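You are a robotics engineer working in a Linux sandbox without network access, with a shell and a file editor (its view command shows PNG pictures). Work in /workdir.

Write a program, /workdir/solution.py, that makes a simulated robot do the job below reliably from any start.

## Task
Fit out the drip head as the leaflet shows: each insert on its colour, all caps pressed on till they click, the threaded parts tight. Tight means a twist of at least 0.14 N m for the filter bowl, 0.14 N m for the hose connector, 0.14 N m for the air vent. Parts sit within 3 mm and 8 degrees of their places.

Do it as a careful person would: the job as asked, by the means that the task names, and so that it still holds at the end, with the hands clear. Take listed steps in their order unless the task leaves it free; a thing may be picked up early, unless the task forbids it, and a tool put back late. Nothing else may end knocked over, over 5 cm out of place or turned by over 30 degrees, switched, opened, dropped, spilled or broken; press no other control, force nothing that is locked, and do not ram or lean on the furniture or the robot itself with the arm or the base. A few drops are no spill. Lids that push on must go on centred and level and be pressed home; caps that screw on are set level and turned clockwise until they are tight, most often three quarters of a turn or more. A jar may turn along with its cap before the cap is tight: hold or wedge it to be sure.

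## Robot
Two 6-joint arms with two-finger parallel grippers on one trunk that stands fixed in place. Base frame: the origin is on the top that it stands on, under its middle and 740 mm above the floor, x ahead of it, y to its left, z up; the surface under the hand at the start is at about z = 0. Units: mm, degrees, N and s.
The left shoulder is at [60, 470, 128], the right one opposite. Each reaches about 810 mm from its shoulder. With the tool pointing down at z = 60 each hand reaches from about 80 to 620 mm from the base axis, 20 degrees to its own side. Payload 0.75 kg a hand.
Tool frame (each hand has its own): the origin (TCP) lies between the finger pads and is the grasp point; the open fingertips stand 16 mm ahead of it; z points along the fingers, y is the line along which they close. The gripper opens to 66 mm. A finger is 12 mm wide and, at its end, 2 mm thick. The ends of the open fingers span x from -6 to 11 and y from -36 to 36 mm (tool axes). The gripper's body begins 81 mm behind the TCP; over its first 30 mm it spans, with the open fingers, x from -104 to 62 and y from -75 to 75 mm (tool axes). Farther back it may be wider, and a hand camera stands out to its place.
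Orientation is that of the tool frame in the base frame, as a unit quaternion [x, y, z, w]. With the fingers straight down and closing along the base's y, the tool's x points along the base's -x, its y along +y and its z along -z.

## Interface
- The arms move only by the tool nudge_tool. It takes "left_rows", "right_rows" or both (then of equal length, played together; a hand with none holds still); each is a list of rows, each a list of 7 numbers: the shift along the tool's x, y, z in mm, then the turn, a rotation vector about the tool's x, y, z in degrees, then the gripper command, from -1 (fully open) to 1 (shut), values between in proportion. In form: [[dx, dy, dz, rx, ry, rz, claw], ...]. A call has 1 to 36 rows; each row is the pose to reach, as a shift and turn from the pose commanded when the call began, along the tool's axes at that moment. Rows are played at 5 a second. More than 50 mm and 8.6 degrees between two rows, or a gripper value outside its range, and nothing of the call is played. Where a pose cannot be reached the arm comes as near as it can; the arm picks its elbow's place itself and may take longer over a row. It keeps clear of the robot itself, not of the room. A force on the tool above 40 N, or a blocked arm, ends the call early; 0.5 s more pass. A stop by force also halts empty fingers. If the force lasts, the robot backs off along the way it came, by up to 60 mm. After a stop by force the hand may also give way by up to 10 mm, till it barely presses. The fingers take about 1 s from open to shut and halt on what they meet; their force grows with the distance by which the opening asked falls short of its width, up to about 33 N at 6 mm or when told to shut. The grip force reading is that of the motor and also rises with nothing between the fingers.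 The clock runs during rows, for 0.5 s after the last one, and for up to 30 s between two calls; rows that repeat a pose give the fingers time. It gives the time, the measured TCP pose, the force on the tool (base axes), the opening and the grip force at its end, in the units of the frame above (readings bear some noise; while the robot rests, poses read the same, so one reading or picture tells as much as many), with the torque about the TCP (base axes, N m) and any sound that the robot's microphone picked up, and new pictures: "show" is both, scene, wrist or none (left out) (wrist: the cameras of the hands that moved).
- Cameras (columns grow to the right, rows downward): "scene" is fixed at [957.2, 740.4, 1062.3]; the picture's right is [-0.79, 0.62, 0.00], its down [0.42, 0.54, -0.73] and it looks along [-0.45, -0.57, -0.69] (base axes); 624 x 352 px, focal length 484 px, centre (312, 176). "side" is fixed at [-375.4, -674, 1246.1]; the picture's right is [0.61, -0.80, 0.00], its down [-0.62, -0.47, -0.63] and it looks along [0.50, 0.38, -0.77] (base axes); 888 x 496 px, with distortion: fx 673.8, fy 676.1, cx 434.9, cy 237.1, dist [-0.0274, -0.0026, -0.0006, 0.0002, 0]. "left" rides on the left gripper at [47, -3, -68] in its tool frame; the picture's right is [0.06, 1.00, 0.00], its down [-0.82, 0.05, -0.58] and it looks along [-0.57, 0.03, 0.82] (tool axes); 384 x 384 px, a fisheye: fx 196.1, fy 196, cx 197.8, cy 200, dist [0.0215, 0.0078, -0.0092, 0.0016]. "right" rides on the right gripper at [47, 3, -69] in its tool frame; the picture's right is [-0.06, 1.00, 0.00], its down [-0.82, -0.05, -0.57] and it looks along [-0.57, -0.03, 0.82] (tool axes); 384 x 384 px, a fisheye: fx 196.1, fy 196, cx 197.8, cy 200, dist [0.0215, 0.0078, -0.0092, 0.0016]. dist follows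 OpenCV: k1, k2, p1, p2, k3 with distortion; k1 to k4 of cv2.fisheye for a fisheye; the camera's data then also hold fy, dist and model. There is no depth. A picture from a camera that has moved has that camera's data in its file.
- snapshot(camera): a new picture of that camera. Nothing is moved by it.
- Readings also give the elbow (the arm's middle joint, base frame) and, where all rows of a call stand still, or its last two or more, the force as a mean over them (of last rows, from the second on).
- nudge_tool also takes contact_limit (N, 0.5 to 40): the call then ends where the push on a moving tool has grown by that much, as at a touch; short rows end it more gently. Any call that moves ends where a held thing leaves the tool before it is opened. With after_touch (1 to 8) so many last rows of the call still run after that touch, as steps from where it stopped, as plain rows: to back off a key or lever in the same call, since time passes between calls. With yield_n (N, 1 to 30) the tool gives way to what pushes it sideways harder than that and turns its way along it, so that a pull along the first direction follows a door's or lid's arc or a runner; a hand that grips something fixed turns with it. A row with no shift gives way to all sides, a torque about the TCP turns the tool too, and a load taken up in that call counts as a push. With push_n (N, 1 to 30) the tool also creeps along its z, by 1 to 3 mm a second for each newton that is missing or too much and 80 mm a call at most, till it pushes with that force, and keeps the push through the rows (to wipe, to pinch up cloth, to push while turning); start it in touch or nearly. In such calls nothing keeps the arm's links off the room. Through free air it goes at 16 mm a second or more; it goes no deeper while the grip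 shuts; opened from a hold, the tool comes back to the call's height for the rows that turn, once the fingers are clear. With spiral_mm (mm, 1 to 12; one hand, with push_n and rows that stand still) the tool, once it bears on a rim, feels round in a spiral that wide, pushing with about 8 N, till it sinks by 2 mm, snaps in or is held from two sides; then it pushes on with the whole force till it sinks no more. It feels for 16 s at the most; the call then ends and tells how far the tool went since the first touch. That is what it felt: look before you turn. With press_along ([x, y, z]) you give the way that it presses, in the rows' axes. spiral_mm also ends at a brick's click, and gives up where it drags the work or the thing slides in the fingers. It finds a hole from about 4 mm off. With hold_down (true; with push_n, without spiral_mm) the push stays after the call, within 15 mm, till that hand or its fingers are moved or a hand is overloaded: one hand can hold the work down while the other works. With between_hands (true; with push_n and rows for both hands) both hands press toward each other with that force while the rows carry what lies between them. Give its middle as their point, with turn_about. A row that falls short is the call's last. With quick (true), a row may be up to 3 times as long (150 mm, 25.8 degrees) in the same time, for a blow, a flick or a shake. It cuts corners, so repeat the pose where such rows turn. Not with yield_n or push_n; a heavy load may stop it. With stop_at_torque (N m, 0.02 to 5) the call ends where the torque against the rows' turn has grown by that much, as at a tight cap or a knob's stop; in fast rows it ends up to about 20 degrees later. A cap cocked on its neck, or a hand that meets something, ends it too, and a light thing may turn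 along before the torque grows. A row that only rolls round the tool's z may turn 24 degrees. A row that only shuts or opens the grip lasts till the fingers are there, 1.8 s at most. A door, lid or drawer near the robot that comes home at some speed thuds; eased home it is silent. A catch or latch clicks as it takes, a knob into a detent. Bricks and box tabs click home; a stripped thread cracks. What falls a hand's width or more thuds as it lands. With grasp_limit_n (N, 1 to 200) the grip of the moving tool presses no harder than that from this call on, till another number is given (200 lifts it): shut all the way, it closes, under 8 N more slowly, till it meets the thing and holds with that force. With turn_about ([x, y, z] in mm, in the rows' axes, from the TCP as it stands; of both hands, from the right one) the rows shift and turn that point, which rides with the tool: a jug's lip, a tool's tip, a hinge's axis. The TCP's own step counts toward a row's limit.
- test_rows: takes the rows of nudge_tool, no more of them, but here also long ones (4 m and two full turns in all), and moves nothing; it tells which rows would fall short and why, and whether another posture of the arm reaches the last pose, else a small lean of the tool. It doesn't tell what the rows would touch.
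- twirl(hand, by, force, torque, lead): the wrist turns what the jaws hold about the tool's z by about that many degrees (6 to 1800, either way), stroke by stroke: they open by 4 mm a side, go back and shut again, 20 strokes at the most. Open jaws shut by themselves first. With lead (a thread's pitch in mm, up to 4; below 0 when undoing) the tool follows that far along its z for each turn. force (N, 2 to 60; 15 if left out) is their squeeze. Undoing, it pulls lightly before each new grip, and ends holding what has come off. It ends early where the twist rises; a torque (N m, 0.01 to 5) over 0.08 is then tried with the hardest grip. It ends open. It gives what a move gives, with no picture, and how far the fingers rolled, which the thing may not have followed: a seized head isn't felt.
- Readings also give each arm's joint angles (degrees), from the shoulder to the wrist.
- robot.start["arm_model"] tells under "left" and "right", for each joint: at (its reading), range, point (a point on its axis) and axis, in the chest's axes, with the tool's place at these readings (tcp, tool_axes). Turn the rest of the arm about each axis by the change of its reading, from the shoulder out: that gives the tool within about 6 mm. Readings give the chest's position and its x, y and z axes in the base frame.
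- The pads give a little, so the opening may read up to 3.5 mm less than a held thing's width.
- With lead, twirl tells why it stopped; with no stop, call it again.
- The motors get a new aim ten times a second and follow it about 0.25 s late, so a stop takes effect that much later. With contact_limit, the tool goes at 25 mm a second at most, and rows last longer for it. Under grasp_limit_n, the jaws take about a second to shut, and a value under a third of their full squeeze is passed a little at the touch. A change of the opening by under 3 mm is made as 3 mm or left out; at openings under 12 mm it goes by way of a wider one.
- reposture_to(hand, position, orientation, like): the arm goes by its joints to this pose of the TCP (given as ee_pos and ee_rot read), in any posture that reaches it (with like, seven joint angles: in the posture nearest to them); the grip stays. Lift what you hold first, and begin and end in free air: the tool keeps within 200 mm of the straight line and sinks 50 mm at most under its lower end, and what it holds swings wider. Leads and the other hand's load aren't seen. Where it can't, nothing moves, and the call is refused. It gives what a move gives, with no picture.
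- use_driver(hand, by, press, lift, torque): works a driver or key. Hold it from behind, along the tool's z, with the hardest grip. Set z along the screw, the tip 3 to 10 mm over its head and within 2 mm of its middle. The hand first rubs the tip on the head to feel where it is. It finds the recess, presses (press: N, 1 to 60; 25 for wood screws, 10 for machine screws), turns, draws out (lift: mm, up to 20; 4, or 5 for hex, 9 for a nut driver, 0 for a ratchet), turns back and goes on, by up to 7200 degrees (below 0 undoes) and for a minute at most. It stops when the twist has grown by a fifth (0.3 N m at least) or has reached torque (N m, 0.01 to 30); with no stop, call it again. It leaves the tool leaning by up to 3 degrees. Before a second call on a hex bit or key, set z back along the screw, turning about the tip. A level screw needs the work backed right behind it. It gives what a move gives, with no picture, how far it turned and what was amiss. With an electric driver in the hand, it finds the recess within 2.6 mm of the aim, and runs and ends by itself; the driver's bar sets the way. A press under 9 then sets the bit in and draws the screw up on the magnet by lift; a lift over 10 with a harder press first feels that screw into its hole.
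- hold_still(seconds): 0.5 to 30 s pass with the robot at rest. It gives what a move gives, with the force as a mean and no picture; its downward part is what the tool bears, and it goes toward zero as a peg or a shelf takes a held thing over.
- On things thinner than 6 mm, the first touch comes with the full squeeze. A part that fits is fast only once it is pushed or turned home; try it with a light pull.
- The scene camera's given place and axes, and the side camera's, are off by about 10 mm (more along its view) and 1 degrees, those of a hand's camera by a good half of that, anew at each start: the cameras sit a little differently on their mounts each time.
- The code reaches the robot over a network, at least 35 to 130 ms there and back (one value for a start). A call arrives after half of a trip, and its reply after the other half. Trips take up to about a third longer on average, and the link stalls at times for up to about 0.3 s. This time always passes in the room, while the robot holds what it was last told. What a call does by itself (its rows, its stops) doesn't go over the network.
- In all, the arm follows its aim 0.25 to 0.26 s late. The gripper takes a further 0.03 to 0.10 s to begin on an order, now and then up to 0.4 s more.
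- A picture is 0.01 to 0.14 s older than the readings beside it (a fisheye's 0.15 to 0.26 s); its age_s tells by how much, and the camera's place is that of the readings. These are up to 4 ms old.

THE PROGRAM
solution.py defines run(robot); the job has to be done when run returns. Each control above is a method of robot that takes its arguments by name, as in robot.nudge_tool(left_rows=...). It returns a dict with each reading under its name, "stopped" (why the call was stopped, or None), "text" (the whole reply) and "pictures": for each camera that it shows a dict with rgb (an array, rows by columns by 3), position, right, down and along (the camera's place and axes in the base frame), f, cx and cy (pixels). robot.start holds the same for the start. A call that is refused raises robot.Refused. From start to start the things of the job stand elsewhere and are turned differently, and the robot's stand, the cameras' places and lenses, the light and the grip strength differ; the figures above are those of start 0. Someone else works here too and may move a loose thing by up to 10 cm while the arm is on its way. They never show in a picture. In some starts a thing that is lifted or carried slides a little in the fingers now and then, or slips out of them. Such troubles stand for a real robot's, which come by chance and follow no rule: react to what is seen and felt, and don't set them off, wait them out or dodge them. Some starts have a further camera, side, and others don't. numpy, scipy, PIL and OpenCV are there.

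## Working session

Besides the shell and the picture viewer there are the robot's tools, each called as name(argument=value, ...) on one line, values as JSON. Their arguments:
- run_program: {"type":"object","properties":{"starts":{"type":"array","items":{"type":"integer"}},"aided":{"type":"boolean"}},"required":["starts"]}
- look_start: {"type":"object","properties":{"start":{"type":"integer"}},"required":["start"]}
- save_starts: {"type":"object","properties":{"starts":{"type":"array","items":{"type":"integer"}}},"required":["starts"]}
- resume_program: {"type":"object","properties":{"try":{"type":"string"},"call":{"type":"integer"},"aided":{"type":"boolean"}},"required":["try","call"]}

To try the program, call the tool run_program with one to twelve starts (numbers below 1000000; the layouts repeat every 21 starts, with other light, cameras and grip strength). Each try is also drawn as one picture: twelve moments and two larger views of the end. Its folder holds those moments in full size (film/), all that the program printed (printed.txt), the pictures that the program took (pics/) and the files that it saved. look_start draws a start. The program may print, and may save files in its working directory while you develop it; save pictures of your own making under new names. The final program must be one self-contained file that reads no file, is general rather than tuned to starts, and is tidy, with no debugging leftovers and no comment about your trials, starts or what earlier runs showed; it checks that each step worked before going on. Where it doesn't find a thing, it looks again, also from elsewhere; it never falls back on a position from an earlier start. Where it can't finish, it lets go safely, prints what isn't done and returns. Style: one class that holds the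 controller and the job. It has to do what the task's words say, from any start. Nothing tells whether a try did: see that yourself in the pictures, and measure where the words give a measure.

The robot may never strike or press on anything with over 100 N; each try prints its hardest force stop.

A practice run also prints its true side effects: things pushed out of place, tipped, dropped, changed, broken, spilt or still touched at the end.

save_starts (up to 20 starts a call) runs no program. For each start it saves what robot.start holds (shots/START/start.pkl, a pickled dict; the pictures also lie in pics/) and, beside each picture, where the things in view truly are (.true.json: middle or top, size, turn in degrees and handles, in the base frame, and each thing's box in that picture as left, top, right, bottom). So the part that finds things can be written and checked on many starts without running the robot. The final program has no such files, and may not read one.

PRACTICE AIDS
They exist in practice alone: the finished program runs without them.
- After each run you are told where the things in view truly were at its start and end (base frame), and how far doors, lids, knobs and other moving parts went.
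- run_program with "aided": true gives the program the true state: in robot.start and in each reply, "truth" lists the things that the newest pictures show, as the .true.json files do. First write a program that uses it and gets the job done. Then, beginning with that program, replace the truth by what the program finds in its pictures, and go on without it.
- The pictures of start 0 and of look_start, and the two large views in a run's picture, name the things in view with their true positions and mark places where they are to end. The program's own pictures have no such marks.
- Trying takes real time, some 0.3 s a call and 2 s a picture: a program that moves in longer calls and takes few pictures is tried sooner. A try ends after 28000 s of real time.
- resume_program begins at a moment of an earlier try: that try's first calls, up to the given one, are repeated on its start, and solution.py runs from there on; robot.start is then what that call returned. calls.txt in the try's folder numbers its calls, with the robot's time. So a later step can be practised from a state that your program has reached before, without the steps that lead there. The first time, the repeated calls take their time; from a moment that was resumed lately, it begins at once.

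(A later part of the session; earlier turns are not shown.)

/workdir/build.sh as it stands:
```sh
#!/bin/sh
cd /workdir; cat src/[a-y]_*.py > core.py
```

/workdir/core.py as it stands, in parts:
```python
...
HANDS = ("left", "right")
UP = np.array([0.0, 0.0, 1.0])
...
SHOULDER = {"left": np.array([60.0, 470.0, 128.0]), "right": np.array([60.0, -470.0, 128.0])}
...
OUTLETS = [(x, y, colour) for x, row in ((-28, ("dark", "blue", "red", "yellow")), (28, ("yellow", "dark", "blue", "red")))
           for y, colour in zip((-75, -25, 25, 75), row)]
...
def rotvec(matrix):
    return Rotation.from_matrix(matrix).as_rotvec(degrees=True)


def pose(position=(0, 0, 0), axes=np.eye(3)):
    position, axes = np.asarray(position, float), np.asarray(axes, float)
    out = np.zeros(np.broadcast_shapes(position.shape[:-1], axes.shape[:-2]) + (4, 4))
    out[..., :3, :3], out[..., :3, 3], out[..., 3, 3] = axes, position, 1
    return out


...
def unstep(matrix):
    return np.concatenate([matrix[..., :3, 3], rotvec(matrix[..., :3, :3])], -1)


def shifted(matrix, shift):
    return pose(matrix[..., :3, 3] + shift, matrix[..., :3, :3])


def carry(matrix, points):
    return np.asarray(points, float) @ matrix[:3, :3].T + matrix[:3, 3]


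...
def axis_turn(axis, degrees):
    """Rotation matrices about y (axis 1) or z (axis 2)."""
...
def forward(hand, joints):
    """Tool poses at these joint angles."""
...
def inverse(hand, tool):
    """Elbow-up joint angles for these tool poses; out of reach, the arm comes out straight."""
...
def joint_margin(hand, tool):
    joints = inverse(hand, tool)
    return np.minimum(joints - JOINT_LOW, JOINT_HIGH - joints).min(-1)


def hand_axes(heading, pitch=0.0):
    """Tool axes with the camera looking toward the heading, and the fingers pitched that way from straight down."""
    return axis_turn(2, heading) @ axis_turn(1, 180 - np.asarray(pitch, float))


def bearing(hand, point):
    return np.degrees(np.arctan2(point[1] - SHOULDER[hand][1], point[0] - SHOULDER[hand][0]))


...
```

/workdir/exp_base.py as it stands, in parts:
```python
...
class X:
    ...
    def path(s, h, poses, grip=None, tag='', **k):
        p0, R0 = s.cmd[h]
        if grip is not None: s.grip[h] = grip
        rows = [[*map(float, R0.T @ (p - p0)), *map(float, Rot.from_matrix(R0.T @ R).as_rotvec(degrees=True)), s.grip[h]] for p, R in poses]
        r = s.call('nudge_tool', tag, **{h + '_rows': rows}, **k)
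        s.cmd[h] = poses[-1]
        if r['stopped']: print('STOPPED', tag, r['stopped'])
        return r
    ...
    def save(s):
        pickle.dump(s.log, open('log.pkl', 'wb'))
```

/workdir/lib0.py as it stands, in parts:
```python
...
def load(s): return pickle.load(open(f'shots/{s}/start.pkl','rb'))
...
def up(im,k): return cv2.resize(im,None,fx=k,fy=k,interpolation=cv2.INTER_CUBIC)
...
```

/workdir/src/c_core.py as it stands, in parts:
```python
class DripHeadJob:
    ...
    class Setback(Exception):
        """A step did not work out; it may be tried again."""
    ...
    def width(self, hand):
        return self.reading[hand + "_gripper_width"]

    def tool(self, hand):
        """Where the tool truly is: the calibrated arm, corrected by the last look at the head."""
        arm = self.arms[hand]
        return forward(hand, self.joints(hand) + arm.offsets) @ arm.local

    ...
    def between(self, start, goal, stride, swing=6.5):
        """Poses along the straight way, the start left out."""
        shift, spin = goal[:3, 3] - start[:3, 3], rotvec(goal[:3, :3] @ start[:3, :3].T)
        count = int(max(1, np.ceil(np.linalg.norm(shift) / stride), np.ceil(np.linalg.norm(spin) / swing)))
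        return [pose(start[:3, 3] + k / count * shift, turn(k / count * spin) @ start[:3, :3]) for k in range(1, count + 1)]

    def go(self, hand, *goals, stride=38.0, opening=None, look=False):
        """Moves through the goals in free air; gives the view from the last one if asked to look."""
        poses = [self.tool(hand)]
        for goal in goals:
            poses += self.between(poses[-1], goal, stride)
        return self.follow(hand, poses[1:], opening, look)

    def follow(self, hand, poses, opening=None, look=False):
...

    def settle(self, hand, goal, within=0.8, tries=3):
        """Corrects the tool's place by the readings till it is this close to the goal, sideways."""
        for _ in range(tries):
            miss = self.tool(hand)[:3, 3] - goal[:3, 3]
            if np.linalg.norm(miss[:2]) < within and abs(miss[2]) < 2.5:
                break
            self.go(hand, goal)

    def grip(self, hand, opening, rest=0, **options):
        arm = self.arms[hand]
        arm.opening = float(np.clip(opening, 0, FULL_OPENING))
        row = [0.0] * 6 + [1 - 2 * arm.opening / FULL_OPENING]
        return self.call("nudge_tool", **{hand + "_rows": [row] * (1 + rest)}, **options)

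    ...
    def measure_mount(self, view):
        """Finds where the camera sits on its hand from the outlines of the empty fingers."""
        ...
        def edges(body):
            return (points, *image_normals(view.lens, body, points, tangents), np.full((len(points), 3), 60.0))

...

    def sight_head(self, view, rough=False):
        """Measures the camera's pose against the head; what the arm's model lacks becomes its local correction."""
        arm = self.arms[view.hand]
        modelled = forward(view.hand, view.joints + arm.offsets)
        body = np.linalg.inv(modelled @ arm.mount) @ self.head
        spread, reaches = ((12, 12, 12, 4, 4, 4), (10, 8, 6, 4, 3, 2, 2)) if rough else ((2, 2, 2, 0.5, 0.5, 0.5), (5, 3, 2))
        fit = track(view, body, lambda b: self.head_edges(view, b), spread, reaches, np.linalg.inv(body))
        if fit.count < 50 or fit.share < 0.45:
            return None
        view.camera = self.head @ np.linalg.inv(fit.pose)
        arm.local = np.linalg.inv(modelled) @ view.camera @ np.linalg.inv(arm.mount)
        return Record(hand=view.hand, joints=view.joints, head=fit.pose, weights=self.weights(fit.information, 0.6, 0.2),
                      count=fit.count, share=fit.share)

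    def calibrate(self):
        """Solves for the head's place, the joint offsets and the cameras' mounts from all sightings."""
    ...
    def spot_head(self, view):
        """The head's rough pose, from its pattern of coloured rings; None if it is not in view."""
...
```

```bash
cd /workdir && cat offline.py lib0.py exp_base.py t7.py solution.py
```

```text
import os; os.environ['OPENBLAS_NUM_THREADS']='1'
import pickle,time
from core import *
from lib0 import save,up,load,truth
np.set_printoptions(precision=2,suppress=True,linewidth=200)
def job(start): return DripHeadJob(Record(start=start))
def viewof(j,h,r):
    if 'left_ee_pos' in r: j.reading=r
    return j.view(h,r)
def gam(im,k=2): return up((255*(np.clip(im,0,255)/255)**.75).astype(np.uint8),k)
def dots(v,px,k=2,col=(0,255,0)):
    for p in px: cv2.circle(v,tuple(((p+.5)*k-.5).round().astype(int)),1,col,-1)
import pickle, json, numpy as np, cv2
from PIL import Image
def load(s): return pickle.load(open(f'shots/{s}/start.pkl','rb'))
def truth(s,c='scene'): return json.load(open(f'shots/{s}/pics/000_{c}.true.json'))['things']
def up(im,k): return cv2.resize(im,None,fx=k,fy=k,interpolation=cv2.INTER_CUBIC)
def save(n,im): Image.fromarray(im).save(f'tmp/{n}.png')
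import numpy as np, pickle, time, os, sys
from scipy.spatial.transform import Rotation as Rot
np.set_printoptions(precision=2, suppress=True, linewidth=200)
DOWN = np.diag([-1., 1., -1.])
def Rz(a): return Rot.from_euler('z', a, degrees=True).as_matrix()
def Ry(a): return Rot.from_euler('y', a, degrees=True).as_matrix()
def Rx(a): return Rot.from_euler('x', a, degrees=True).as_matrix()
class X:
    def __init__(s, robot):
        s.robot = robot; s.r = robot.start; s.log = [('start', {}, robot.start)]
        s.grip = {'left': -1., 'right': -1.}
        s.cmd = {h: s.pose(h) for h in ('left', 'right')}
    def call(s, name, tag='', **k):
        r = getattr(s.robot, name)(**k)
        s.log.append((name + ':' + tag, k, r))
        if 'clock' in r and 'left_ee_pos' in r: s.r = r
        return r
    def pose(s, h):
        return np.array(s.r[h + '_ee_pos'], float), Rot.from_quat(s.r[h + '_ee_rot']).as_matrix()
    def path(s, h, poses, grip=None, tag='', **k):
        p0, R0 = s.cmd[h]
        if grip is not None: s.grip[h] = grip
        rows = [[*map(float, R0.T @ (p - p0)), *map(float, Rot.from_matrix(R0.T @ R).as_rotvec(degrees=True)), s.grip[h]] for p, R in poses]
        r = s.call('nudge_tool', tag, **{h + '_rows': rows}, **k)
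        s.cmd[h] = poses[-1]
        if r['stopped']: print('STOPPED', tag, r['stopped'])
        return r
    def go(s, h, p, R=None, step=30, hold=0, **k):
        p0, R0 = s.cmd[h]; p = np.array(p, float)
        if R is None: R = R0
        rv = Rot.from_matrix(R0.T @ R).as_rotvec()
        n = int(max(1, np.ceil(np.linalg.norm(p - p0) / step), np.ceil(np.degrees(np.linalg.norm(rv)) / 7)))
        poses = [(p0 + (p - p0) * i / n, R0 @ Rot.from_rotvec(rv * i / n).as_matrix()) for i in range(1, n + 1)]
        return s.path(h, poses + [poses[-1]] * hold, **k)
    def err(s, h):
        p, R = s.pose(h); pc, Rc = s.cmd[h]
        return p - pc, Rot.from_matrix(R @ Rc.T).as_rotvec(degrees=True)
    def show(s, h, tag=''):
        print(tag, h, 'pos', s.pose(h)[0], 'err', *s.err(h), 'F', s.r[h + '_force'], 'q', s.r[h + '_joint angles'], 'w', s.r[h+'_gripper_width'], 't', s.r['clock'])
    def save(s):
        pickle.dump(s.log, open('log.pkl', 'wb'))
from offline import *
ims=[]
for run in ('004_start1','004_start8','004_start13'):
    L=pickle.load(open(f'runs/{run}/log.pkl','rb')); j=job(L[0][2]); t=time.time()
    for h in HANDS:
        v=viewof(j,h,L[0][2]); print(j.measure_mount(v),(j.arms[h].mount-j.arms[h].given_mount)[:3,3],end=' ')
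        for l in [l for l in L if l[0].endswith('finger') and h in l[2]['pictures']][:3]:
            v=viewof(j,h,l[2]); ok=j.measure_mount(v); print(ok,(j.arms[h].finger_fits[-1][0]-j.arms[h].given_mount)[:3,3],end=' ')
        print()
        im=gam(v.image,1); im[v.free==0]//=2; im[v.free==0,2]+=80; ims.append(im)
    for h in HANDS:
        for n,l in enumerate([l for l in L if l[0].endswith(('over','head')) and h in l[2]['pictures']][:7]):
            v=viewof(j,h,l[2])
            if n==0: j.head=j.spot_head(v); print('spot',unstep(j.head))
            s=j.sight_head(v,n<3)
            if s: print('  ',s.count,round(s.share,2),unstep(j.arms[h].local)); j.sightings.append(s); j.calibrate()
            else: print('  none')
    print(run,unstep(j.head),time.time()-t)
    for a in j.arms.values(): print(a.offsets,(a.mount-a.given_mount)[:3,3],rotvec(a.mount[:3,:3]@a.given_mount[:3,:3].T))
save('a',np.vstack([np.hstack(ims[:3]),np.hstack(ims[3:])]))
import numpy as np, pickle, time, os, sys
from scipy.spatial.transform import Rotation as Rot
np.set_printoptions(precision=2, suppress=True, linewidth=200)
DOWN = np.diag([-1., 1., -1.])
def Rz(a): return Rot.from_euler('z', a, degrees=True).as_matrix()
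def Ry(a): return Rot.from_euler('y', a, degrees=True).as_matrix()
def Rx(a): return Rot.from_euler('x', a, degrees=True).as_matrix()
class X:
    def __init__(s, robot):
        s.robot = robot; s.r = robot.start; s.log = [('start', {}, robot.start)]
        s.grip = {'left': -1., 'right': -1.}
        s.cmd = {h: s.pose(h) for h in ('left', 'right')}
    def call(s, name, tag='', **k):
        r = getattr(s.robot, name)(**k)
        s.log.append((name + ':' + tag, k, r))
        if 'clock' in r and 'left_ee_pos' in r: s.r = r
        return r
    def pose(s, h):
        return np.array(s.r[h + '_ee_pos'], float), Rot.from_quat(s.r[h + '_ee_rot']).as_matrix()
    def path(s, h, poses, grip=None, tag='', **k):
        p0, R0 = s.cmd[h]
        if grip is not None: s.grip[h] = grip
        rows = [[*map(float, R0.T @ (p - p0)), *map(float, Rot.from_matrix(R0.T @ R).as_rotvec(degrees=True)), s.grip[h]] for p, R in poses]
        r = s.call('nudge_tool', tag, **{h + '_rows': rows}, **k)
        s.cmd[h] = poses[-1]
        if r['stopped']: print('STOPPED', tag, r['stopped'])
        return r
    def go(s, h, p, R=None, step=30, hold=0, **k):
        p0, R0 = s.cmd[h]; p = np.array(p, float)
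        if R is None: R = R0
        rv = Rot.from_matrix(R0.T @ R).as_rotvec()
        n = int(max(1, np.ceil(np.linalg.norm(p - p0) / step), np.ceil(np.degrees(np.linalg.norm(rv)) / 7)))
        poses = [(p0 + (p - p0) * i / n, R0 @ Rot.from_rotvec(rv * i / n).as_matrix()) for i in range(1, n + 1)]
        return s.path(h, poses + [poses[-1]] * hold, **k)
    def err(s, h):
        p, R = s.pose(h); pc, Rc = s.cmd[h]
        return p - pc, Rot.from_matrix(R @ Rc.T).as_rotvec(degrees=True)
    def show(s, h, tag=''):
        print(tag, h, 'pos', s.pose(h)[0], 'err', *s.err(h), 'F', s.r[h + '_force'], 'q', s.r[h + '_joint angles'], 'w', s.r[h+'_gripper_width'], 't', s.r['clock'])
    def save(s):
        pickle.dump(s.log, open('log.pkl', 'wb'))
import numpy as np
from scipy.spatial.transform import Rotation as Rot
def _r(ax,a):
    c,s=np.cos(np.radians(a)),np.sin(np.radians(a))
    return np.array([[c,-s,0],[s,c,0],[0,0,1]]) if ax=='z' else np.array([[c,0,s],[0,1,0],[-s,0,c]])
SH={'left':np.array([60.,470,128]),'right':np.array([60.,-470,128])}
LINK=[np.zeros(3),np.array([59.55,0,300]),np.array([0,0,300.]),np.zeros(3),np.zeros(3),np.array([0,0,199.8])]
def qof(r,h):
    q=np.array(r[h+'_joint angles'],float)[[0,1,3,4,5,6]]
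    return q*[-1,1,1,-1,1,-1] if h=='left' else q
def fk(h,q,jac=False):
    p=SH[h].copy(); R=np.eye(3); A=[];P=[]
    for ax,a,l in zip('zyyzyz',q,LINK):
        A.append(R[:,2 if ax=='z' else 1]); P.append(p)
        R=R@_r(ax,a); p=p+R@l
    if jac:
        A=np.array(A); P=np.array(P)
        return p,R,np.vstack([np.cross(A,p-P).T,A.T]),P
    return p,R
def ik(h,p,R,near=None):
    w=p-199.8*R[:,2]-SH[h]
    q1=np.degrees(np.arctan2(w[1],w[0])); r=np.hypot(w[0],w[1]); D=np.hypot(r,w[2])
    L1=np.hypot(59.55,300); L2=300; al=np.degrees(np.arctan2(59.55,300))
    c=(D*D-L1*L1-L2*L2)/(2*L1*L2)
    if abs(c)>1: return None
    e=np.arccos(c); q4=np.degrees(e)+al
    q2=np.degrees(np.arctan2(r,w[2])-np.arctan2(L2*np.sin(e),L1+L2*np.cos(e)))-al
    M=(_r('z',q1)@_r('y',q2+q4)).T@R
    q6=np.degrees(np.arccos(np.clip(M[2,2],-1,1))); q5=np.degrees(np.arctan2(M[1,2],M[0,2])); q7=np.degrees(np.arctan2(M[2,1],-M[2,0]))
    return np.array([q1,q2,q4,q5,q6,q7])
def aim(h,p,yaw=0,pitch=0,roll=0):
    d=np.array(p)-SH[h]; a=np.degrees(np.arctan2(d[1],d[0]))
    return Rz(a+yaw)@Rx(roll)@Ry(-pitch)@DOWN
def ok(h,p,R):
    q=ik(h,np.array(p,float),R)
    return q is not None and q[2]>28 and q[2]<165 and q[1]<65 and q[4]<122 and abs(q[5])<170
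def run(robot):
    x = X(robot); t=time.time()
    rng=np.random.default_rng(int(robot.start['left_ee_pos'][0]*10))
    T=robot.start['truth']
    def go(h,p,R,tag,**k):
        r=x.go(h,p,R,step=45,show='wrist',hold=1,tag=tag,**k)
        x.log[-1][1]['cmd']=x.cmd[h]
        for key in r:
            if 'reach' in key or 'short' in key: print(tag,key); x.cmd[h]=x.pose(h)
    try:
        x.go('left',[300,400,260],DOWN); x.go('right',[300,-380,260],DOWN)
        for h,sg in (('left',1),('right',-1)):
            go(h,[330,sg*120,200],aim(h,[330,sg*120,200],sg*30),'over')
            n=0
            while n<14:
                p=[rng.uniform(270,390),rng.uniform(-60,170) if sg>0 else rng.uniform(-190,30),rng.uniform(105,170)]
                R=aim(h,p,rng.uniform(-50,80)*sg,rng.uniform(-5,30),rng.uniform(-8,8))
                if ok(h,p,R): go(h,p,R,'head'); n+=1
            for t_ in [t_ for t_ in T if (t_['centre'][1]>0)==(sg>0)][:7]:
                p=np.array(t_['centre'])+[0,0,70]; p[2]=max(p[2],105); R=aim(h,p,0,rng.uniform(0,20))
                if ok(h,p,R) and p[0]<470 and np.hypot(*(p-SH[h])[:2])>200 and np.hypot(*p[:2])>170: go(h,p,R,'part')
            p=[300,sg*330,150]; R=aim(h,p,0,-10)
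            go(h,p,R,'finger')
            for g in (-.2,.2,.65,1): go(h,p,R,'finger',grip=g)
            x.go(h,[300,sg*380,260],DOWN,grip=-1)
        print('real',time.time()-t,x.r['clock'],time.ctime())
    finally:
        x.save()
```

View /workdir/start0/pics/000_scene.png

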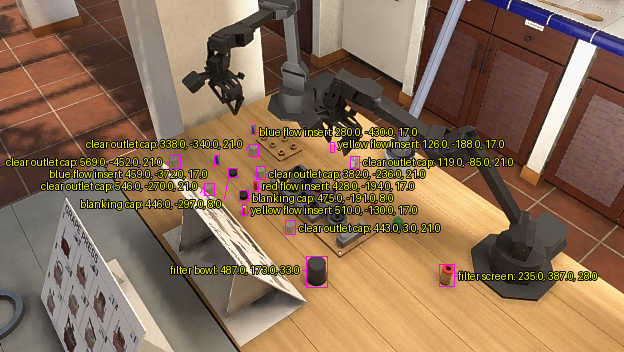

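View /workdir/start0/pics/000_side.png

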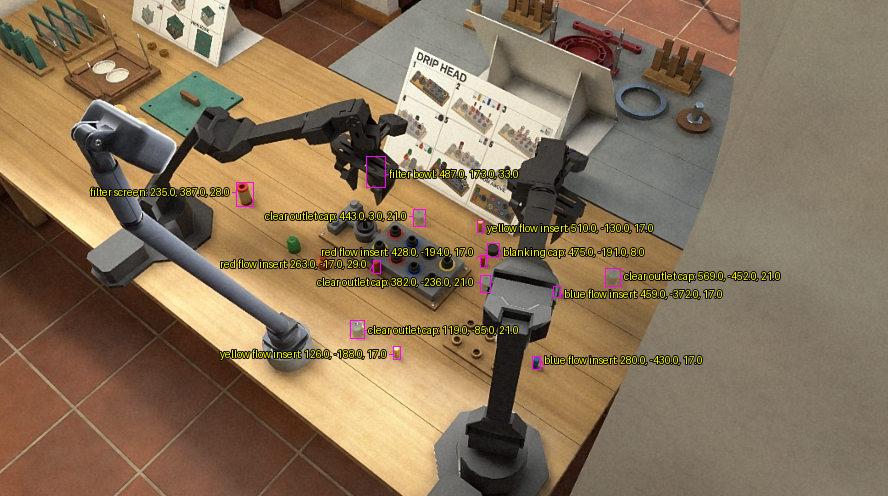

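```bash
cd /workdir && cat > t8.py <<'E'
from offline import *
L=pickle.load(open('runs/004_start1/log.pkl','rb'))
ims=[]
for i,l in enumerate(L):
    r=l[2]
    if i and r.get('pictures'):
        for h,p in r['pictures'].items():
            ims.append((i,l[0],h,p['rgb']))
print([(i,n,h) for i,n,h,_ in ims])
sel=[x for x in ims if x[1].endswith(('over','head'))]
sel=sel[0:3]+sel[15:18]
save('a',np.vstack([np.hstack([up(x[3],1.5) for x in sel[:3]]),np.hstack([up(x[3],1.5) for x in sel[3:]])]))
print(L[0][2].keys()); print(L[0][2]['truth'][0]); print(L[3][2]['text'])
E
python3 t8.py
```

```text
[(3, 'nudge_tool:over', 'left'), (4, 'nudge_tool:head', 'left'), (5, 'nudge_tool:head', 'left'), (6, 'nudge_tool:head', 'left'), (7, 'nudge_tool:head', 'left'), (8, 'nudge_tool:head', 'left'), (9, 'nudge_tool:head', 'left'), (10, 'nudge_tool:head', 'left'), (11, 'nudge_tool:head', 'left'), (12, 'nudge_tool:head', 'left'), (13, 'nudge_tool:head', 'left'), (14, 'nudge_tool:head', 'left'), (15, 'nudge_tool:head', 'left'), (16, 'nudge_tool:head', 'left'), (17, 'nudge_tool:head', 'left'), (18, 'nudge_tool:part', 'left'), (19, 'nudge_tool:part', 'left'), (20, 'nudge_tool:finger', 'left'), (21, 'nudge_tool:finger', 'left'), (22, 'nudge_tool:finger', 'left'), (23, 'nudge_tool:finger', 'left'), (24, 'nudge_tool:finger', 'left'), (26, 'nudge_tool:over', 'right'), (27, 'nudge_tool:head', 'right'), (28, 'nudge_tool:head', 'right'), (29, 'nudge_tool:head', 'right'), (30, 'nudge_tool:head', 'right'), (31, 'nudge_tool:head', 'right'), (32, 'nudge_tool:head', 'right'), (33, 'nudge_tool:head', 'right'), (34, 'nudge_tool:head', 'right'), (35, 'nudge_tool:head', 'right'), (36, 'nudge_tool:head', 'right'), (37, 'nudge_tool:head', 'right'), (38, 'nudge_tool:head', 'right'), (39, 'nudge_tool:head', 'right'),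 (40, 'nudge_tool:head', 'right'), (41, 'nudge_tool:part', 'right'), (42, 'nudge_tool:part', 'right'), (43, 'nudge_tool:part', 'right'), (44, 'nudge_tool:part', 'right'), (45, 'nudge_tool:part', 'right'), (46, 'nudge_tool:part', 'right'), (47, 'nudge_tool:finger', 'right'), (48, 'nudge_tool:finger', 'right'), (49, 'nudge_tool:finger', 'right'), (50, 'nudge_tool:finger', 'right'), (51, 'nudge_tool:finger', 'right')]
dict_keys(['stopped', 'text', 'clock', 'left_ee_pos', 'left_ee_rot', 'left_force', 'left_moment', 'left_gripper_width', 'left_grasp_force', 'left_joint angles', 'left_elbow', 'right_ee_pos', 'right_ee_rot', 'right_force', 'right_moment', 'right_gripper_width', 'right_grasp_force', 'right_joint angles', 'right_elbow', 'chest position', 'chest axes', 'truth', 'pictures', 'arm_model'])
{'name': 'red flow insert', 'centre': [136.0, -90.0, 17.0], 'size': [12.0, 12.0, 34.0], 'yaw': 170.0, 'tilt': 0, 'foot_top_z': [0.0, 34.0]}
clock: 6.6
left_ee_pos: [328.7, 126.4, 202.6]
left_ee_rot: [0.193, 0.981, -0.004, 0.003]
left_force: [-10.5, 13.9, -6.5]
left_moment: [-0.34, -0.17, -0.01]
left_gripper_width: 66.0
left_grasp_force: 0.0
left_joint angles: [51.9, 14.9, 0.0, 75.2, 0.2, 89.5, 29.6]
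left_elbow: [142.8, 363.8, 402.9]
right_ee_pos: [301.1, -380.0, 258.2]
right_ee_rot: [-0.003, 1.0, -0.003, -0.004]
right_force: [10.2, 2.0, 6.6]
right_moment: [-0.11, 0.3, 0.07]
right_gripper_width: 66.0
right_grasp_force: 0.1
right_joint angles: [20.5, -18.6, 0.0, 103.5, -0.1, 95.8, 20.2]
right_elbow: [22.9, -484.0, 431.1]
left joints allow a turn about the tool's z of: [200.0, -140.0]
chest position: [-0.1, 0.1, 128.0]
chest axes: [[1.0, 0.0, 0.0], [0.0, 1.0, 0.0], [0.0, 0.0, 1.0]]
```

View /workdir/tmp/a.png

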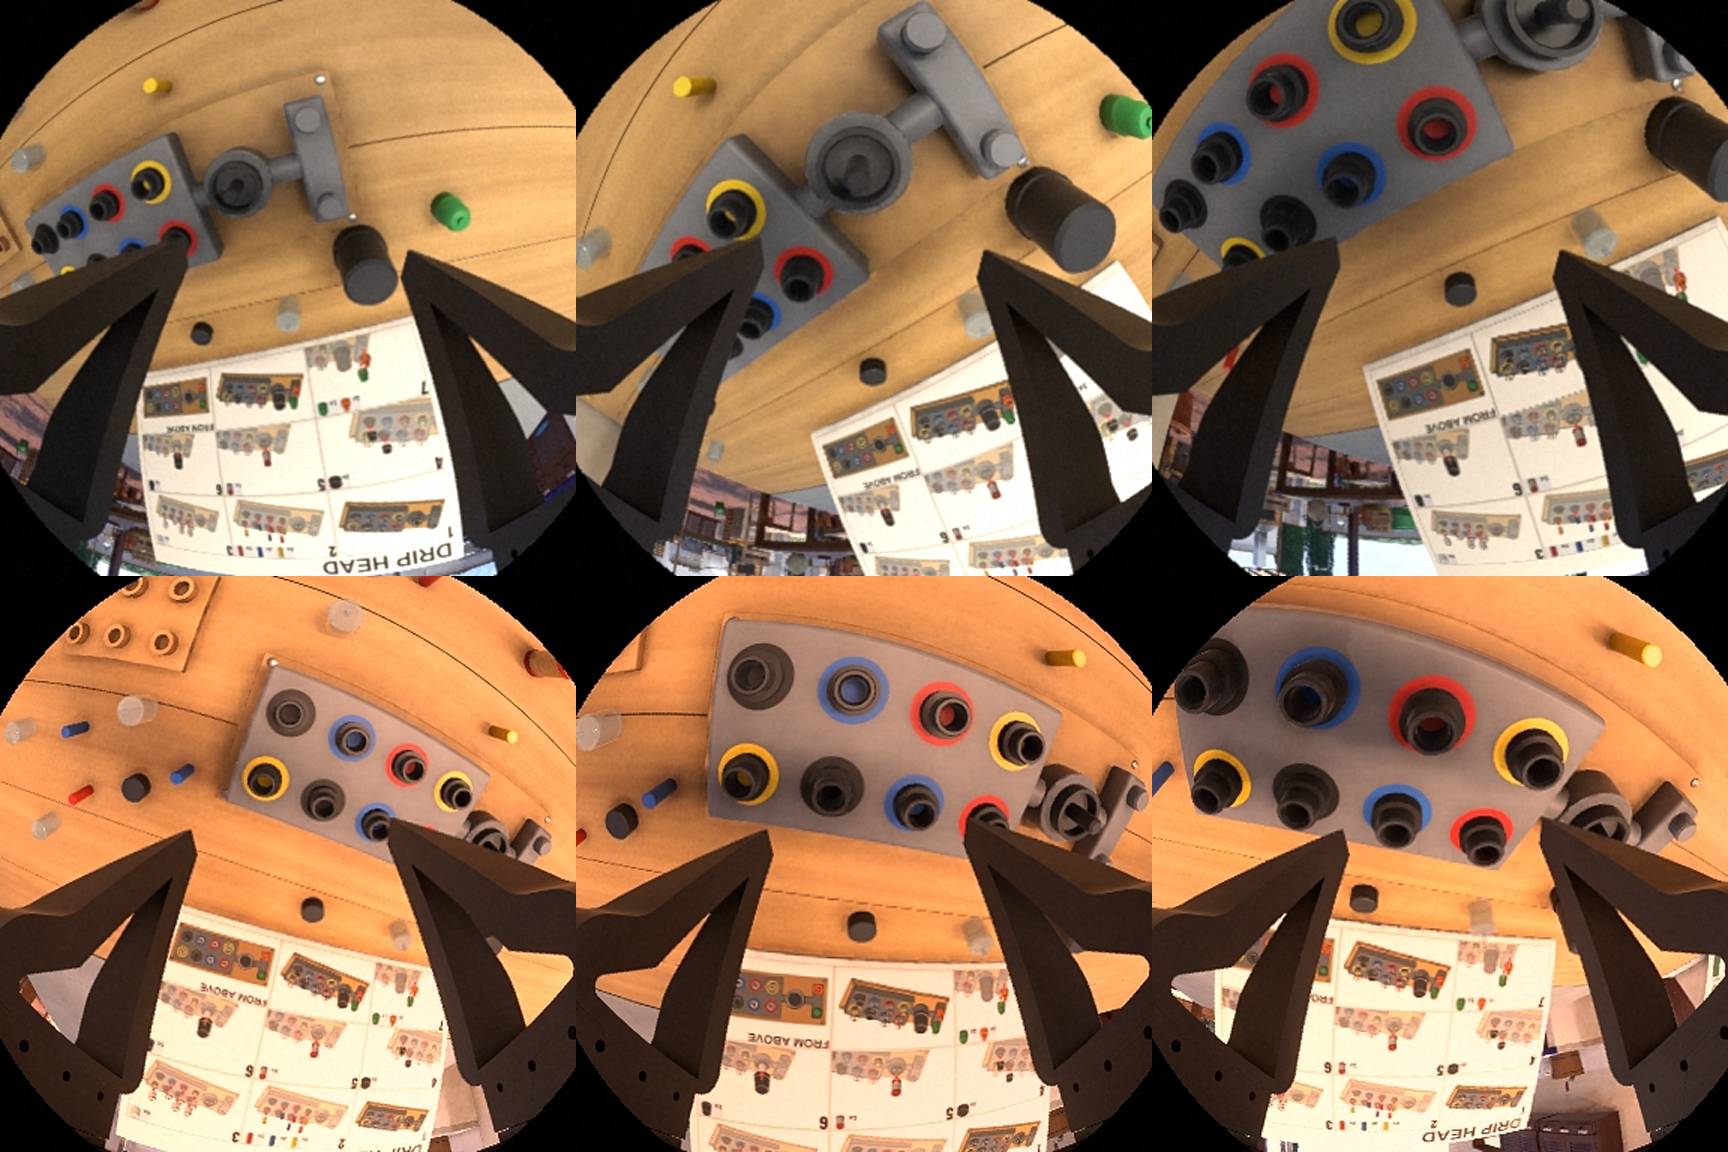

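```bash
cd /workdir && python3 - <<'E'
s=open('src/c_core.py').read()
old=s[s.index("    def settle(self"):s.index("    def grip(self")]
new='''    def sweep(self, hand, start, goal):
        """Poses along the joints' even way between two poses, without the sag of that way."""
        joints = inverse(hand, np.array([start, goal]))
        for count in range(1, 200):
            share = np.linspace(0, 1, count + 1)
            poses = forward(hand, joints[0] + share[:, None] * (joints[1] - joints[0]))
            poses[:, 2, 3] = np.maximum(poses[:, 2, 3], np.interp(share, (0, 1), (start[2, 3], goal[2, 3])))
            strides = unstep(np.linalg.inv(poses[:-1]) @ poses[1:])
            if np.linalg.norm(strides[:, :3], axis=1).max() < 36 and np.linalg.norm(strides[:, 3:], axis=1).max() < 7:
                break
        return [*poses[1:-1], goal]

    def raised(self, hand, low, height):
        """The pose above this one at the height, or as near to that as the arm reaches."""
        ladder = shifted(low, np.linspace(max(0, height - low[2, 3]), 0, 20)[:, None] * UP)
        reached = joint_margin(hand, ladder) > 0
        return ladder[reached.argmax()] if reached.any() else low

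    def travel(self, hand, goal, height=150, opening=None, look=False):
        """Moves up, over and down to the goal."""
        start = self.tool(hand)
        above_start, above_goal = self.raised(hand, start, height), self.raised(hand, goal, height)
        poses = self.between(start, above_start, 30) if above_start[2, 3] > start[2, 3] + 8 else []
        poses += self.sweep(hand, above_start, above_goal)
        if above_goal[2, 3] > goal[2, 3]:
            poses += self.between(above_goal, goal, 25)
        return self.follow(hand, poses, opening, look)

'''
s=s.replace(old,old+new)
open('src/c_core.py','w').write(s)
E
cat > src/d_survey.py <<'E'

    # ------------------------------------------------------------------ finding the head

    def overlook(self, hand, point, distance, swing=0.0, pitch=0.0):
        """The tool pose whose camera has this point in the middle of its free field."""
        axes = hand_axes(bearing(hand, point) + swing, pitch)
        return pose(np.asarray(point, float) - distance * axes[:, 2] - axes @ self.arms[hand].given_mount[:3, 3], axes)

    def park(self, hand):
        side = np.sign(SHOULDER[hand][1])
        self.travel(hand, pose((320, side * 430, 230), hand_axes(0)))

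    def find_head(self):
        """Looks over the table till the head is found, first roughly and then by its edges."""
        for hand, x, y in (("right", 320, -110), ("left", 320, 90), ("right", 300, -260), ("left", 300, 260),
                           ("right", 200, -110), ("left", 200, 110)):
            self.park(HANDS[hand == "left"])
            point, swing = (x, y, 39), -bearing(hand, (x, y)) / 2
            for distance in (230, 200, 180):
                goal = self.reachable_overlook(hand, point, distance, swing)
                view = self.travel(hand, goal, look=True)
                self.head = self.spot_head(view)
                if self.head is None:
                    break
                centred = np.linalg.norm(self.head[:2, 3] - point[:2]) < 50
                sighting = self.sight_head(view, rough=True) if centred else None
                if sighting:
                    self.sightings.append(sighting)
                    self.calibrate()
                    return hand
                point = carry(self.head, (0, 0, 39))
        raise self.Setback("the drip head was not found")

    def reachable_overlook(self, hand, point, distance, swing, pitch=0):
        goals = [self.overlook(hand, point, distance, swing, pitch + more) for more in range(0, 45, 4)]
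        return next((goal for goal in goals if joint_margin(hand, goal) > 6), goals[-1])

    def calibrate_arm(self, hand):
        """Sights the head from several postures."""
        side = np.sign(SHOULDER[hand][1])
        self.park(HANDS[hand == "left"])
        for y, distance, swing, pitch in ((10, 200, 30, 0), (40, 150, 60, 0), (0, 150, 85, 10), (30, 170, 10, 25),
                                          (50, 140, -15, 0), (30, 160, -55, 5), (60, 190, 30, -8)):
            point = carry(self.head, (0, side * y + 20 * (side > 0), 39))
            view = self.travel(hand, self.reachable_overlook(hand, point, distance, side * swing, pitch), 0, look=True)
            self.measure_mount(view)
            self.learn_from(view)
        if sum(s.hand == hand for s in self.sightings) < 4:
            raise self.Setback(f"the {hand} hand could not be calibrated on the drip head")

    def learn_from(self, view):
        known = sum(s.hand == view.hand for s in self.sightings)
        sighting = self.sight_head(view, rough=known < 3)
        if sighting is None and known < 3 and (spotted := self.spot_head(view)) is not None:
            sighting = self.sight_head(view, rough=True, head=spotted)
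        if sighting:
            self.sightings.append(sighting)
            self.calibrate()
E
python3 - <<'E'
s=open('/workdir/src/c_core.py').read()
s=s.replace("def sight_head(self, view, rough=False):","def sight_head(self, view, rough=False, head=None):")
s=s.replace("body = np.linalg.inv(modelled @ arm.mount) @ self.head\n","body = np.linalg.inv(modelled @ arm.mount) @ (self.head if head is None else head)\n")
open('/workdir/src/c_core.py','w').write(s)
E
cat > dev.py <<'E'
"""Development harness: logs all calls, saves checkpoints."""
import pickle, time, os, traceback, copy
import numpy as np
np.set_printoptions(precision=2, suppress=True, linewidth=200)
def make(Base):
    class Dev(Base):
        def __init__(s, robot, resume=None):
            s.log = [('start', {}, robot.start, '')]; s.tag = ''; s.n = 0; s.known = {}
            super().__init__(robot)
            if resume:
                d = pickle.load(open(resume, 'rb')); s.__dict__.update(d); s.reading = robot.start
            s.truth = robot.start.get('truth'); s.t0 = time.time(); s.lf = open('log.pkl', 'wb'); pickle.dump(s.log[0], s.lf)
        def call(s, name, **k):
            r = super().call(name, **k); s.n += 1
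            if 'truth' in r: s.truth = r['truth']
            st = {h: dict(offsets=a.offsets, mount=a.mount, local=a.local) for h, a in s.arms.items()}
            st['head'] = s.head; st['n'] = s.n
            pickle.dump((name, k, r, s.tag, st), s.lf); s.lf.flush()
            return r
        def checkpoint(s, name=''):
            d = {k: v for k, v in s.__dict__.items() if k not in ('robot', 'log', 'lf', 'reading')}
            pickle.dump(d, open(f'state_{s.n}.pkl', 'wb')); s.say('checkpoint', s.n, name)
        def say(s, *a):
            with open('dev.txt', 'a') as f: print(f"[{s.n} t{s.reading['clock']:.0f}]", *a, file=f)
    return Dev
def readlog(path):
    out = []
    with open(path, 'rb') as f:
        while True:
            try: out.append(pickle.load(f))
            except (EOFError, pickle.UnpicklingError): return out
E
./build.sh
cat > solution.py <<'E'
import sys; sys.path.insert(0,'/workdir')
from core import *
import dev, traceback
class J(dev.make(DripHeadJob)):
    def st(s,h,tag,goal=None):
        r=s.reading; T=s.tool(h)
        extra={k:v for k,v in r.items() if not k.startswith(('left_','right_','chest')) and k not in ('text','pictures','truth','clock','arm_model') and v is not None and 'joints allow' not in k}
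        s.say(tag,'pos',T[:3,3],'' if goal is None else ('err',T[:3,3]-goal[:3,3],rotvec(T[:3,:3]@goal[:3,:3].T)),'F',r[h+'_force'],'w',s.width(h),r[h+'_grasp_force'],extra)
    def near(s,name,p):
        c=[t for t in s.truth if t['name'].startswith(name)]
        return min(c,key=lambda t:np.linalg.norm(np.array(t['centre'][:2])-p[:2])) if c else None
    def pick(s,h,t,tipz,pitch,opening,swing=0):
        p=np.array(t['centre']); R=hand_axes(bearing(h,p)+swing,pitch)
        G=pose([p[0],p[1],tipz]-R@[3,0,13],R)
        s.tag='hover'; s.travel(h,shifted(G,45*UP),opening=opening,look=True); s.st(h,'hover',shifted(G,45*UP))
        t=s.near(t['name'],p); p=np.array(t['centre']); G=pose([p[0],p[1],tipz]-R@[3,0,13],R)
        s.tag='down'; s.go(h,G,stride=12); s.st(h,'down',G)
        for i in range(2):
            s.go(h,G,look=i==1); s.st(h,'settle',G)
        s.tag='grip'; s.grip(h,0,rest=1,show='wrist'); s.st(h,'grip',G)
        s.tag='lift'; s.go(h,shifted(G,60*UP),stride=15,look=True); s.st(h,'lift'); s.say('   truth',s.near(t['name'],p))
        return np.linalg.inv(G)@pose([p[0],p[1],0],axis_turn(2,bearing(h,p)+swing))
    def place(s,h,name,hold,xy,zhover,push,swing=0,spiral=0):
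        p=carry(s.head,[*xy,zhover]); G=pose(p,axis_turn(2,bearing(h,p)+swing))@np.linalg.inv(hold)
        s.tag='over'; v=s.travel(h,shifted(G,12*UP),look=True); si=s.sight_head(v); s.st(h,'over',shifted(G,12*UP)); s.say('   local',unstep(s.arms[h].local),si and (si.count,si.share))
        s.go(h,G,stride=6); s.st(h,'near',G)
        for i in range(2):
            s.go(h,G,look=i==1); s.st(h,'settle',G)
        s.say('   truth',s.near(name,p),'seat',p)
        s.tag='push'; k=dict(spiral_mm=spiral) if spiral else {}
        r=s.grip(h,0,rest=14,push_n=push,press_along=(s.tool(h)[:3,:3].T@-UP).tolist(),show='wrist',**k); s.st(h,'push',G); s.say('   truth',s.near(name,p))
        s.tag='open'; s.grip(h,s.width(h)+14,rest=1,show='wrist'); s.st(h,'open',G)
        s.tag='up'; s.go(h,shifted(G,35*UP),stride=12,look=True); s.st(h,'up'); s.say('   truth',s.near(name,p))
def run(robot):
    s=J(robot); T=robot.start['truth']
    try:
        for h in HANDS: s.measure_mount(s.view(h,robot.start))
        s.tag='cal'; h=s.find_head(); s.say('head',unstep(s.head))
        for h in ('left','right'):
            s.calibrate_arm(h); a=s.arms[h]; s.say(h,'offs',a.offsets,(a.mount-a.given_mount)[:3,3],'head',unstep(s.head),[(x.count,round(x.share,2)) for x in s.sightings if x.hand==h])
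        s.checkpoint('cal')
        h='right'
        ok=lambda t:230<np.hypot(*(np.array(t['centre'])-SHOULDER[h])[:2])<540 and t['centre'][0]<480 and t['tilt']<5 and t['foot_top_z'][0]<1
        ins=[t for t in T if 'insert' in t['name'] and ok(t)]; caps=[t for t in T if 'clear' in t['name'] and ok(t)]; bl=[t for t in T if 'blank' in t['name'] and ok(t)]
        free=list(OUTLETS); done=[]
        for t,pitch in zip(ins[:3],(0,15,0)):
            o=min([o for o in free if o[2] in t['name']],key=lambda o:o[1]); free.remove(o); done.append(o)
            s.say('=====',t['name'],o,pitch)
            hold=s.pick(h,t,25,pitch,34); s.place(h,t['name'],hold,o[:2],64,8)
        s.checkpoint('ins')
        for t,o,pitch in zip(caps[:2],done,(0,15)):
            s.say('=====',t['name'],o,pitch)
            hold=s.pick(h,t,24,pitch,48); s.place(h,t['name'],hold,o[:2],82,20)
        for t in bl[:1]:
            o=OUTLETS[0]; s.say('=====',t['name'],o)
            hold=s.pick(h,t,8,0,48); s.place(h,t['name'],hold,o[:2],64,20)
    except Exception: s.say(traceback.format_exc())
E
```

```text
(no output)
```

run_program(starts=[1,8], aided=true)

```text
start 1: the program ran to its end; ended at 185 s after 96 calls; force stops 0; side effects: none; picture: runs/005_start1/film.png
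truly, at the start (base frame, mm): red flow insert middle [136.0, -90.0, 17.0], turned 170.0 degrees; blue flow insert middle [384.0, -219.0, 17.0], turned -105.0 degrees; yellow flow insert middle [266.0, -438.0, 17.0], turned 170.0 degrees; yellow flow insert middle [229.0, 34.0, 17.0], turned -12.0 degrees; red flow insert middle [440.0, -334.0, 17.0], turned -50.0 degrees; blue flow insert middle [370.0, -348.0, 17.0], turned 24.0 degrees; filter screen middle [136.0, 44.0, 28.0], turned 157.0 degrees; clear outlet cap middle [212.0, -137.0, 21.0], turned 1.0 degrees; clear outlet cap middle [338.0, -279.0, 21.0], turned 29.0 degrees; blanking cap middle [492.0, -46.0, 8.0], turned 87.0 degrees; clear outlet cap middle [498.0, -394.0, 21.0], turned 180.0 degrees; clear outlet cap middle [482.0, 70.0, 21.0], turned 119.0 degrees; clear outlet cap middle [146.0, -137.0, 21.0], turned 178.0 degrees; clear outlet cap middle [386.0, -440.0, 21.0], turned -145.0 degrees; blanking cap middle [417.0, -270.0, 8.0], turned 115.0 degrees; filter bowl middle [431.0, 157.0, 33.0], turned -21.0 degrees
truly, at the end (base frame, mm): red flow insert middle [320.0, -21.0, 47.0], turned -60.0 degrees; blue flow insert middle [181.0, -189.0, 6.0], turned 49.0 degrees; yellow flow insert middle [266.0, -438.0, 17.0], turned 170.0 degrees; yellow flow insert middle [336.0, -246.0, 6.0], turned 170.0 degrees; red flow insert middle [440.0, -334.0, 17.0], turned -50.0 degrees; blue flow insert middle [370.0, -348.0, 17.0], turned 24.0 degrees; filter screen middle [136.0, 44.0, 28.0], turned 157.0 degrees; clear outlet cap middle [327.0, -3.0, 51.0], turned -24.0 degrees; clear outlet cap middle [322.0, -67.0, 52.0], turned -35.0 degrees; blanking cap middle [492.0, -46.0, 8.0], turned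 87.0 degrees; clear outlet cap middle [498.0, -394.0, 21.0], turned 180.0 degrees; clear outlet cap middle [482.0, 70.0, 21.0], turned 119.0 degrees; clear outlet cap middle [146.0, -137.0, 21.0], turned 178.0 degrees; clear outlet cap middle [386.0, -440.0, 21.0], turned -145.0 degrees; blanking cap middle [302.0, -145.0, 54.0], turned 136.0 degrees; filter bowl middle [431.0, 157.0, 33.0], turned -21.0 degrees

start 8: the program ran to its end; ended at 164 s after 83 calls; force stops 0; side effects: none; picture: runs/005_start8/film.png
truly, at the start (base frame, mm): red flow insert middle [429.0, -51.0, 17.0], turned 128.0 degrees; blue flow insert middle [405.0, -394.0, 17.0], turned 49.0 degrees; yellow flow insert middle [217.0, -162.0, 17.0], turned -64.0 degrees; yellow flow insert middle [169.0, -106.0, 17.0], turned 158.0 degrees; red flow insert middle [223.0, -107.0, 17.0], turned -54.0 degrees; blue flow insert middle [287.0, -437.0, 17.0], turned 91.0 degrees; filter screen middle [277.0, 227.0, 28.0], turned 45.0 degrees; clear outlet cap middle [160.0, -153.0, 21.0], turned 104.0 degrees; clear outlet cap middle [422.0, -270.0, 21.0], turned -82.0 degrees; blanking cap middle [481.0, -384.0, 8.0], turned -55.0 degrees; clear outlet cap middle [386.0, -452.0, 21.0], turned -159.0 degrees; clear outlet cap middle [452.0, -148.0, 21.0], turned 9.0 degrees; clear outlet cap middle [458.0, -90.0, 21.0], turned 79.0 degrees; clear outlet cap middle [584.0, -402.0, 21.0], turned -154.0 degrees; blanking cap middle [228.0, -494.0, 8.0], turned -125.0 degrees; filter bowl middle [199.0, 86.0, 33.0], turned 91.0 degrees
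truly, at the end (base frame, mm): red flow insert middle [429.0, -51.0, 17.0], turned 128.0 degrees; blue flow insert middle [302.0, -94.0, 55.0], turned 93.0 degrees; yellow flow insert middle [340.0, -224.0, 6.0], turned 118.0 degrees; yellow flow insert middle [302.0, 5.0, 55.0], turned 145.0 degrees; red flow insert middle [223.0, -107.0, 17.0], turned -54.0 degrees; blue flow insert middle [287.0, -437.0, 17.0], turned 91.0 degrees; filter screen middle [277.0, 227.0, 28.0], turned 45.0 degrees; clear outlet cap middle [302.0, -95.0, 67.0], turned 89.0 degrees; clear outlet cap middle [363.0, -139.0, 70.0], turned -57.0 degrees; blanking cap middle [481.0, -384.0, 8.0], turned -55.0 degrees; clear outlet cap middle [386.0, -452.0, 21.0], turned -159.0 degrees; clear outlet cap middle [452.0, -148.0, 21.0], turned 9.0 degrees; clear outlet cap middle [458.0, -90.0, 21.0], turned 79.0 degrees; clear outlet cap middle [584.0, -402.0, 21.0], turned -154.0 degrees; blanking cap middle [228.0, -494.0, 8.0], turned -125.0 degrees; filter bowl middle [199.0, 86.0, 33.0], turned 91.0 degrees
```

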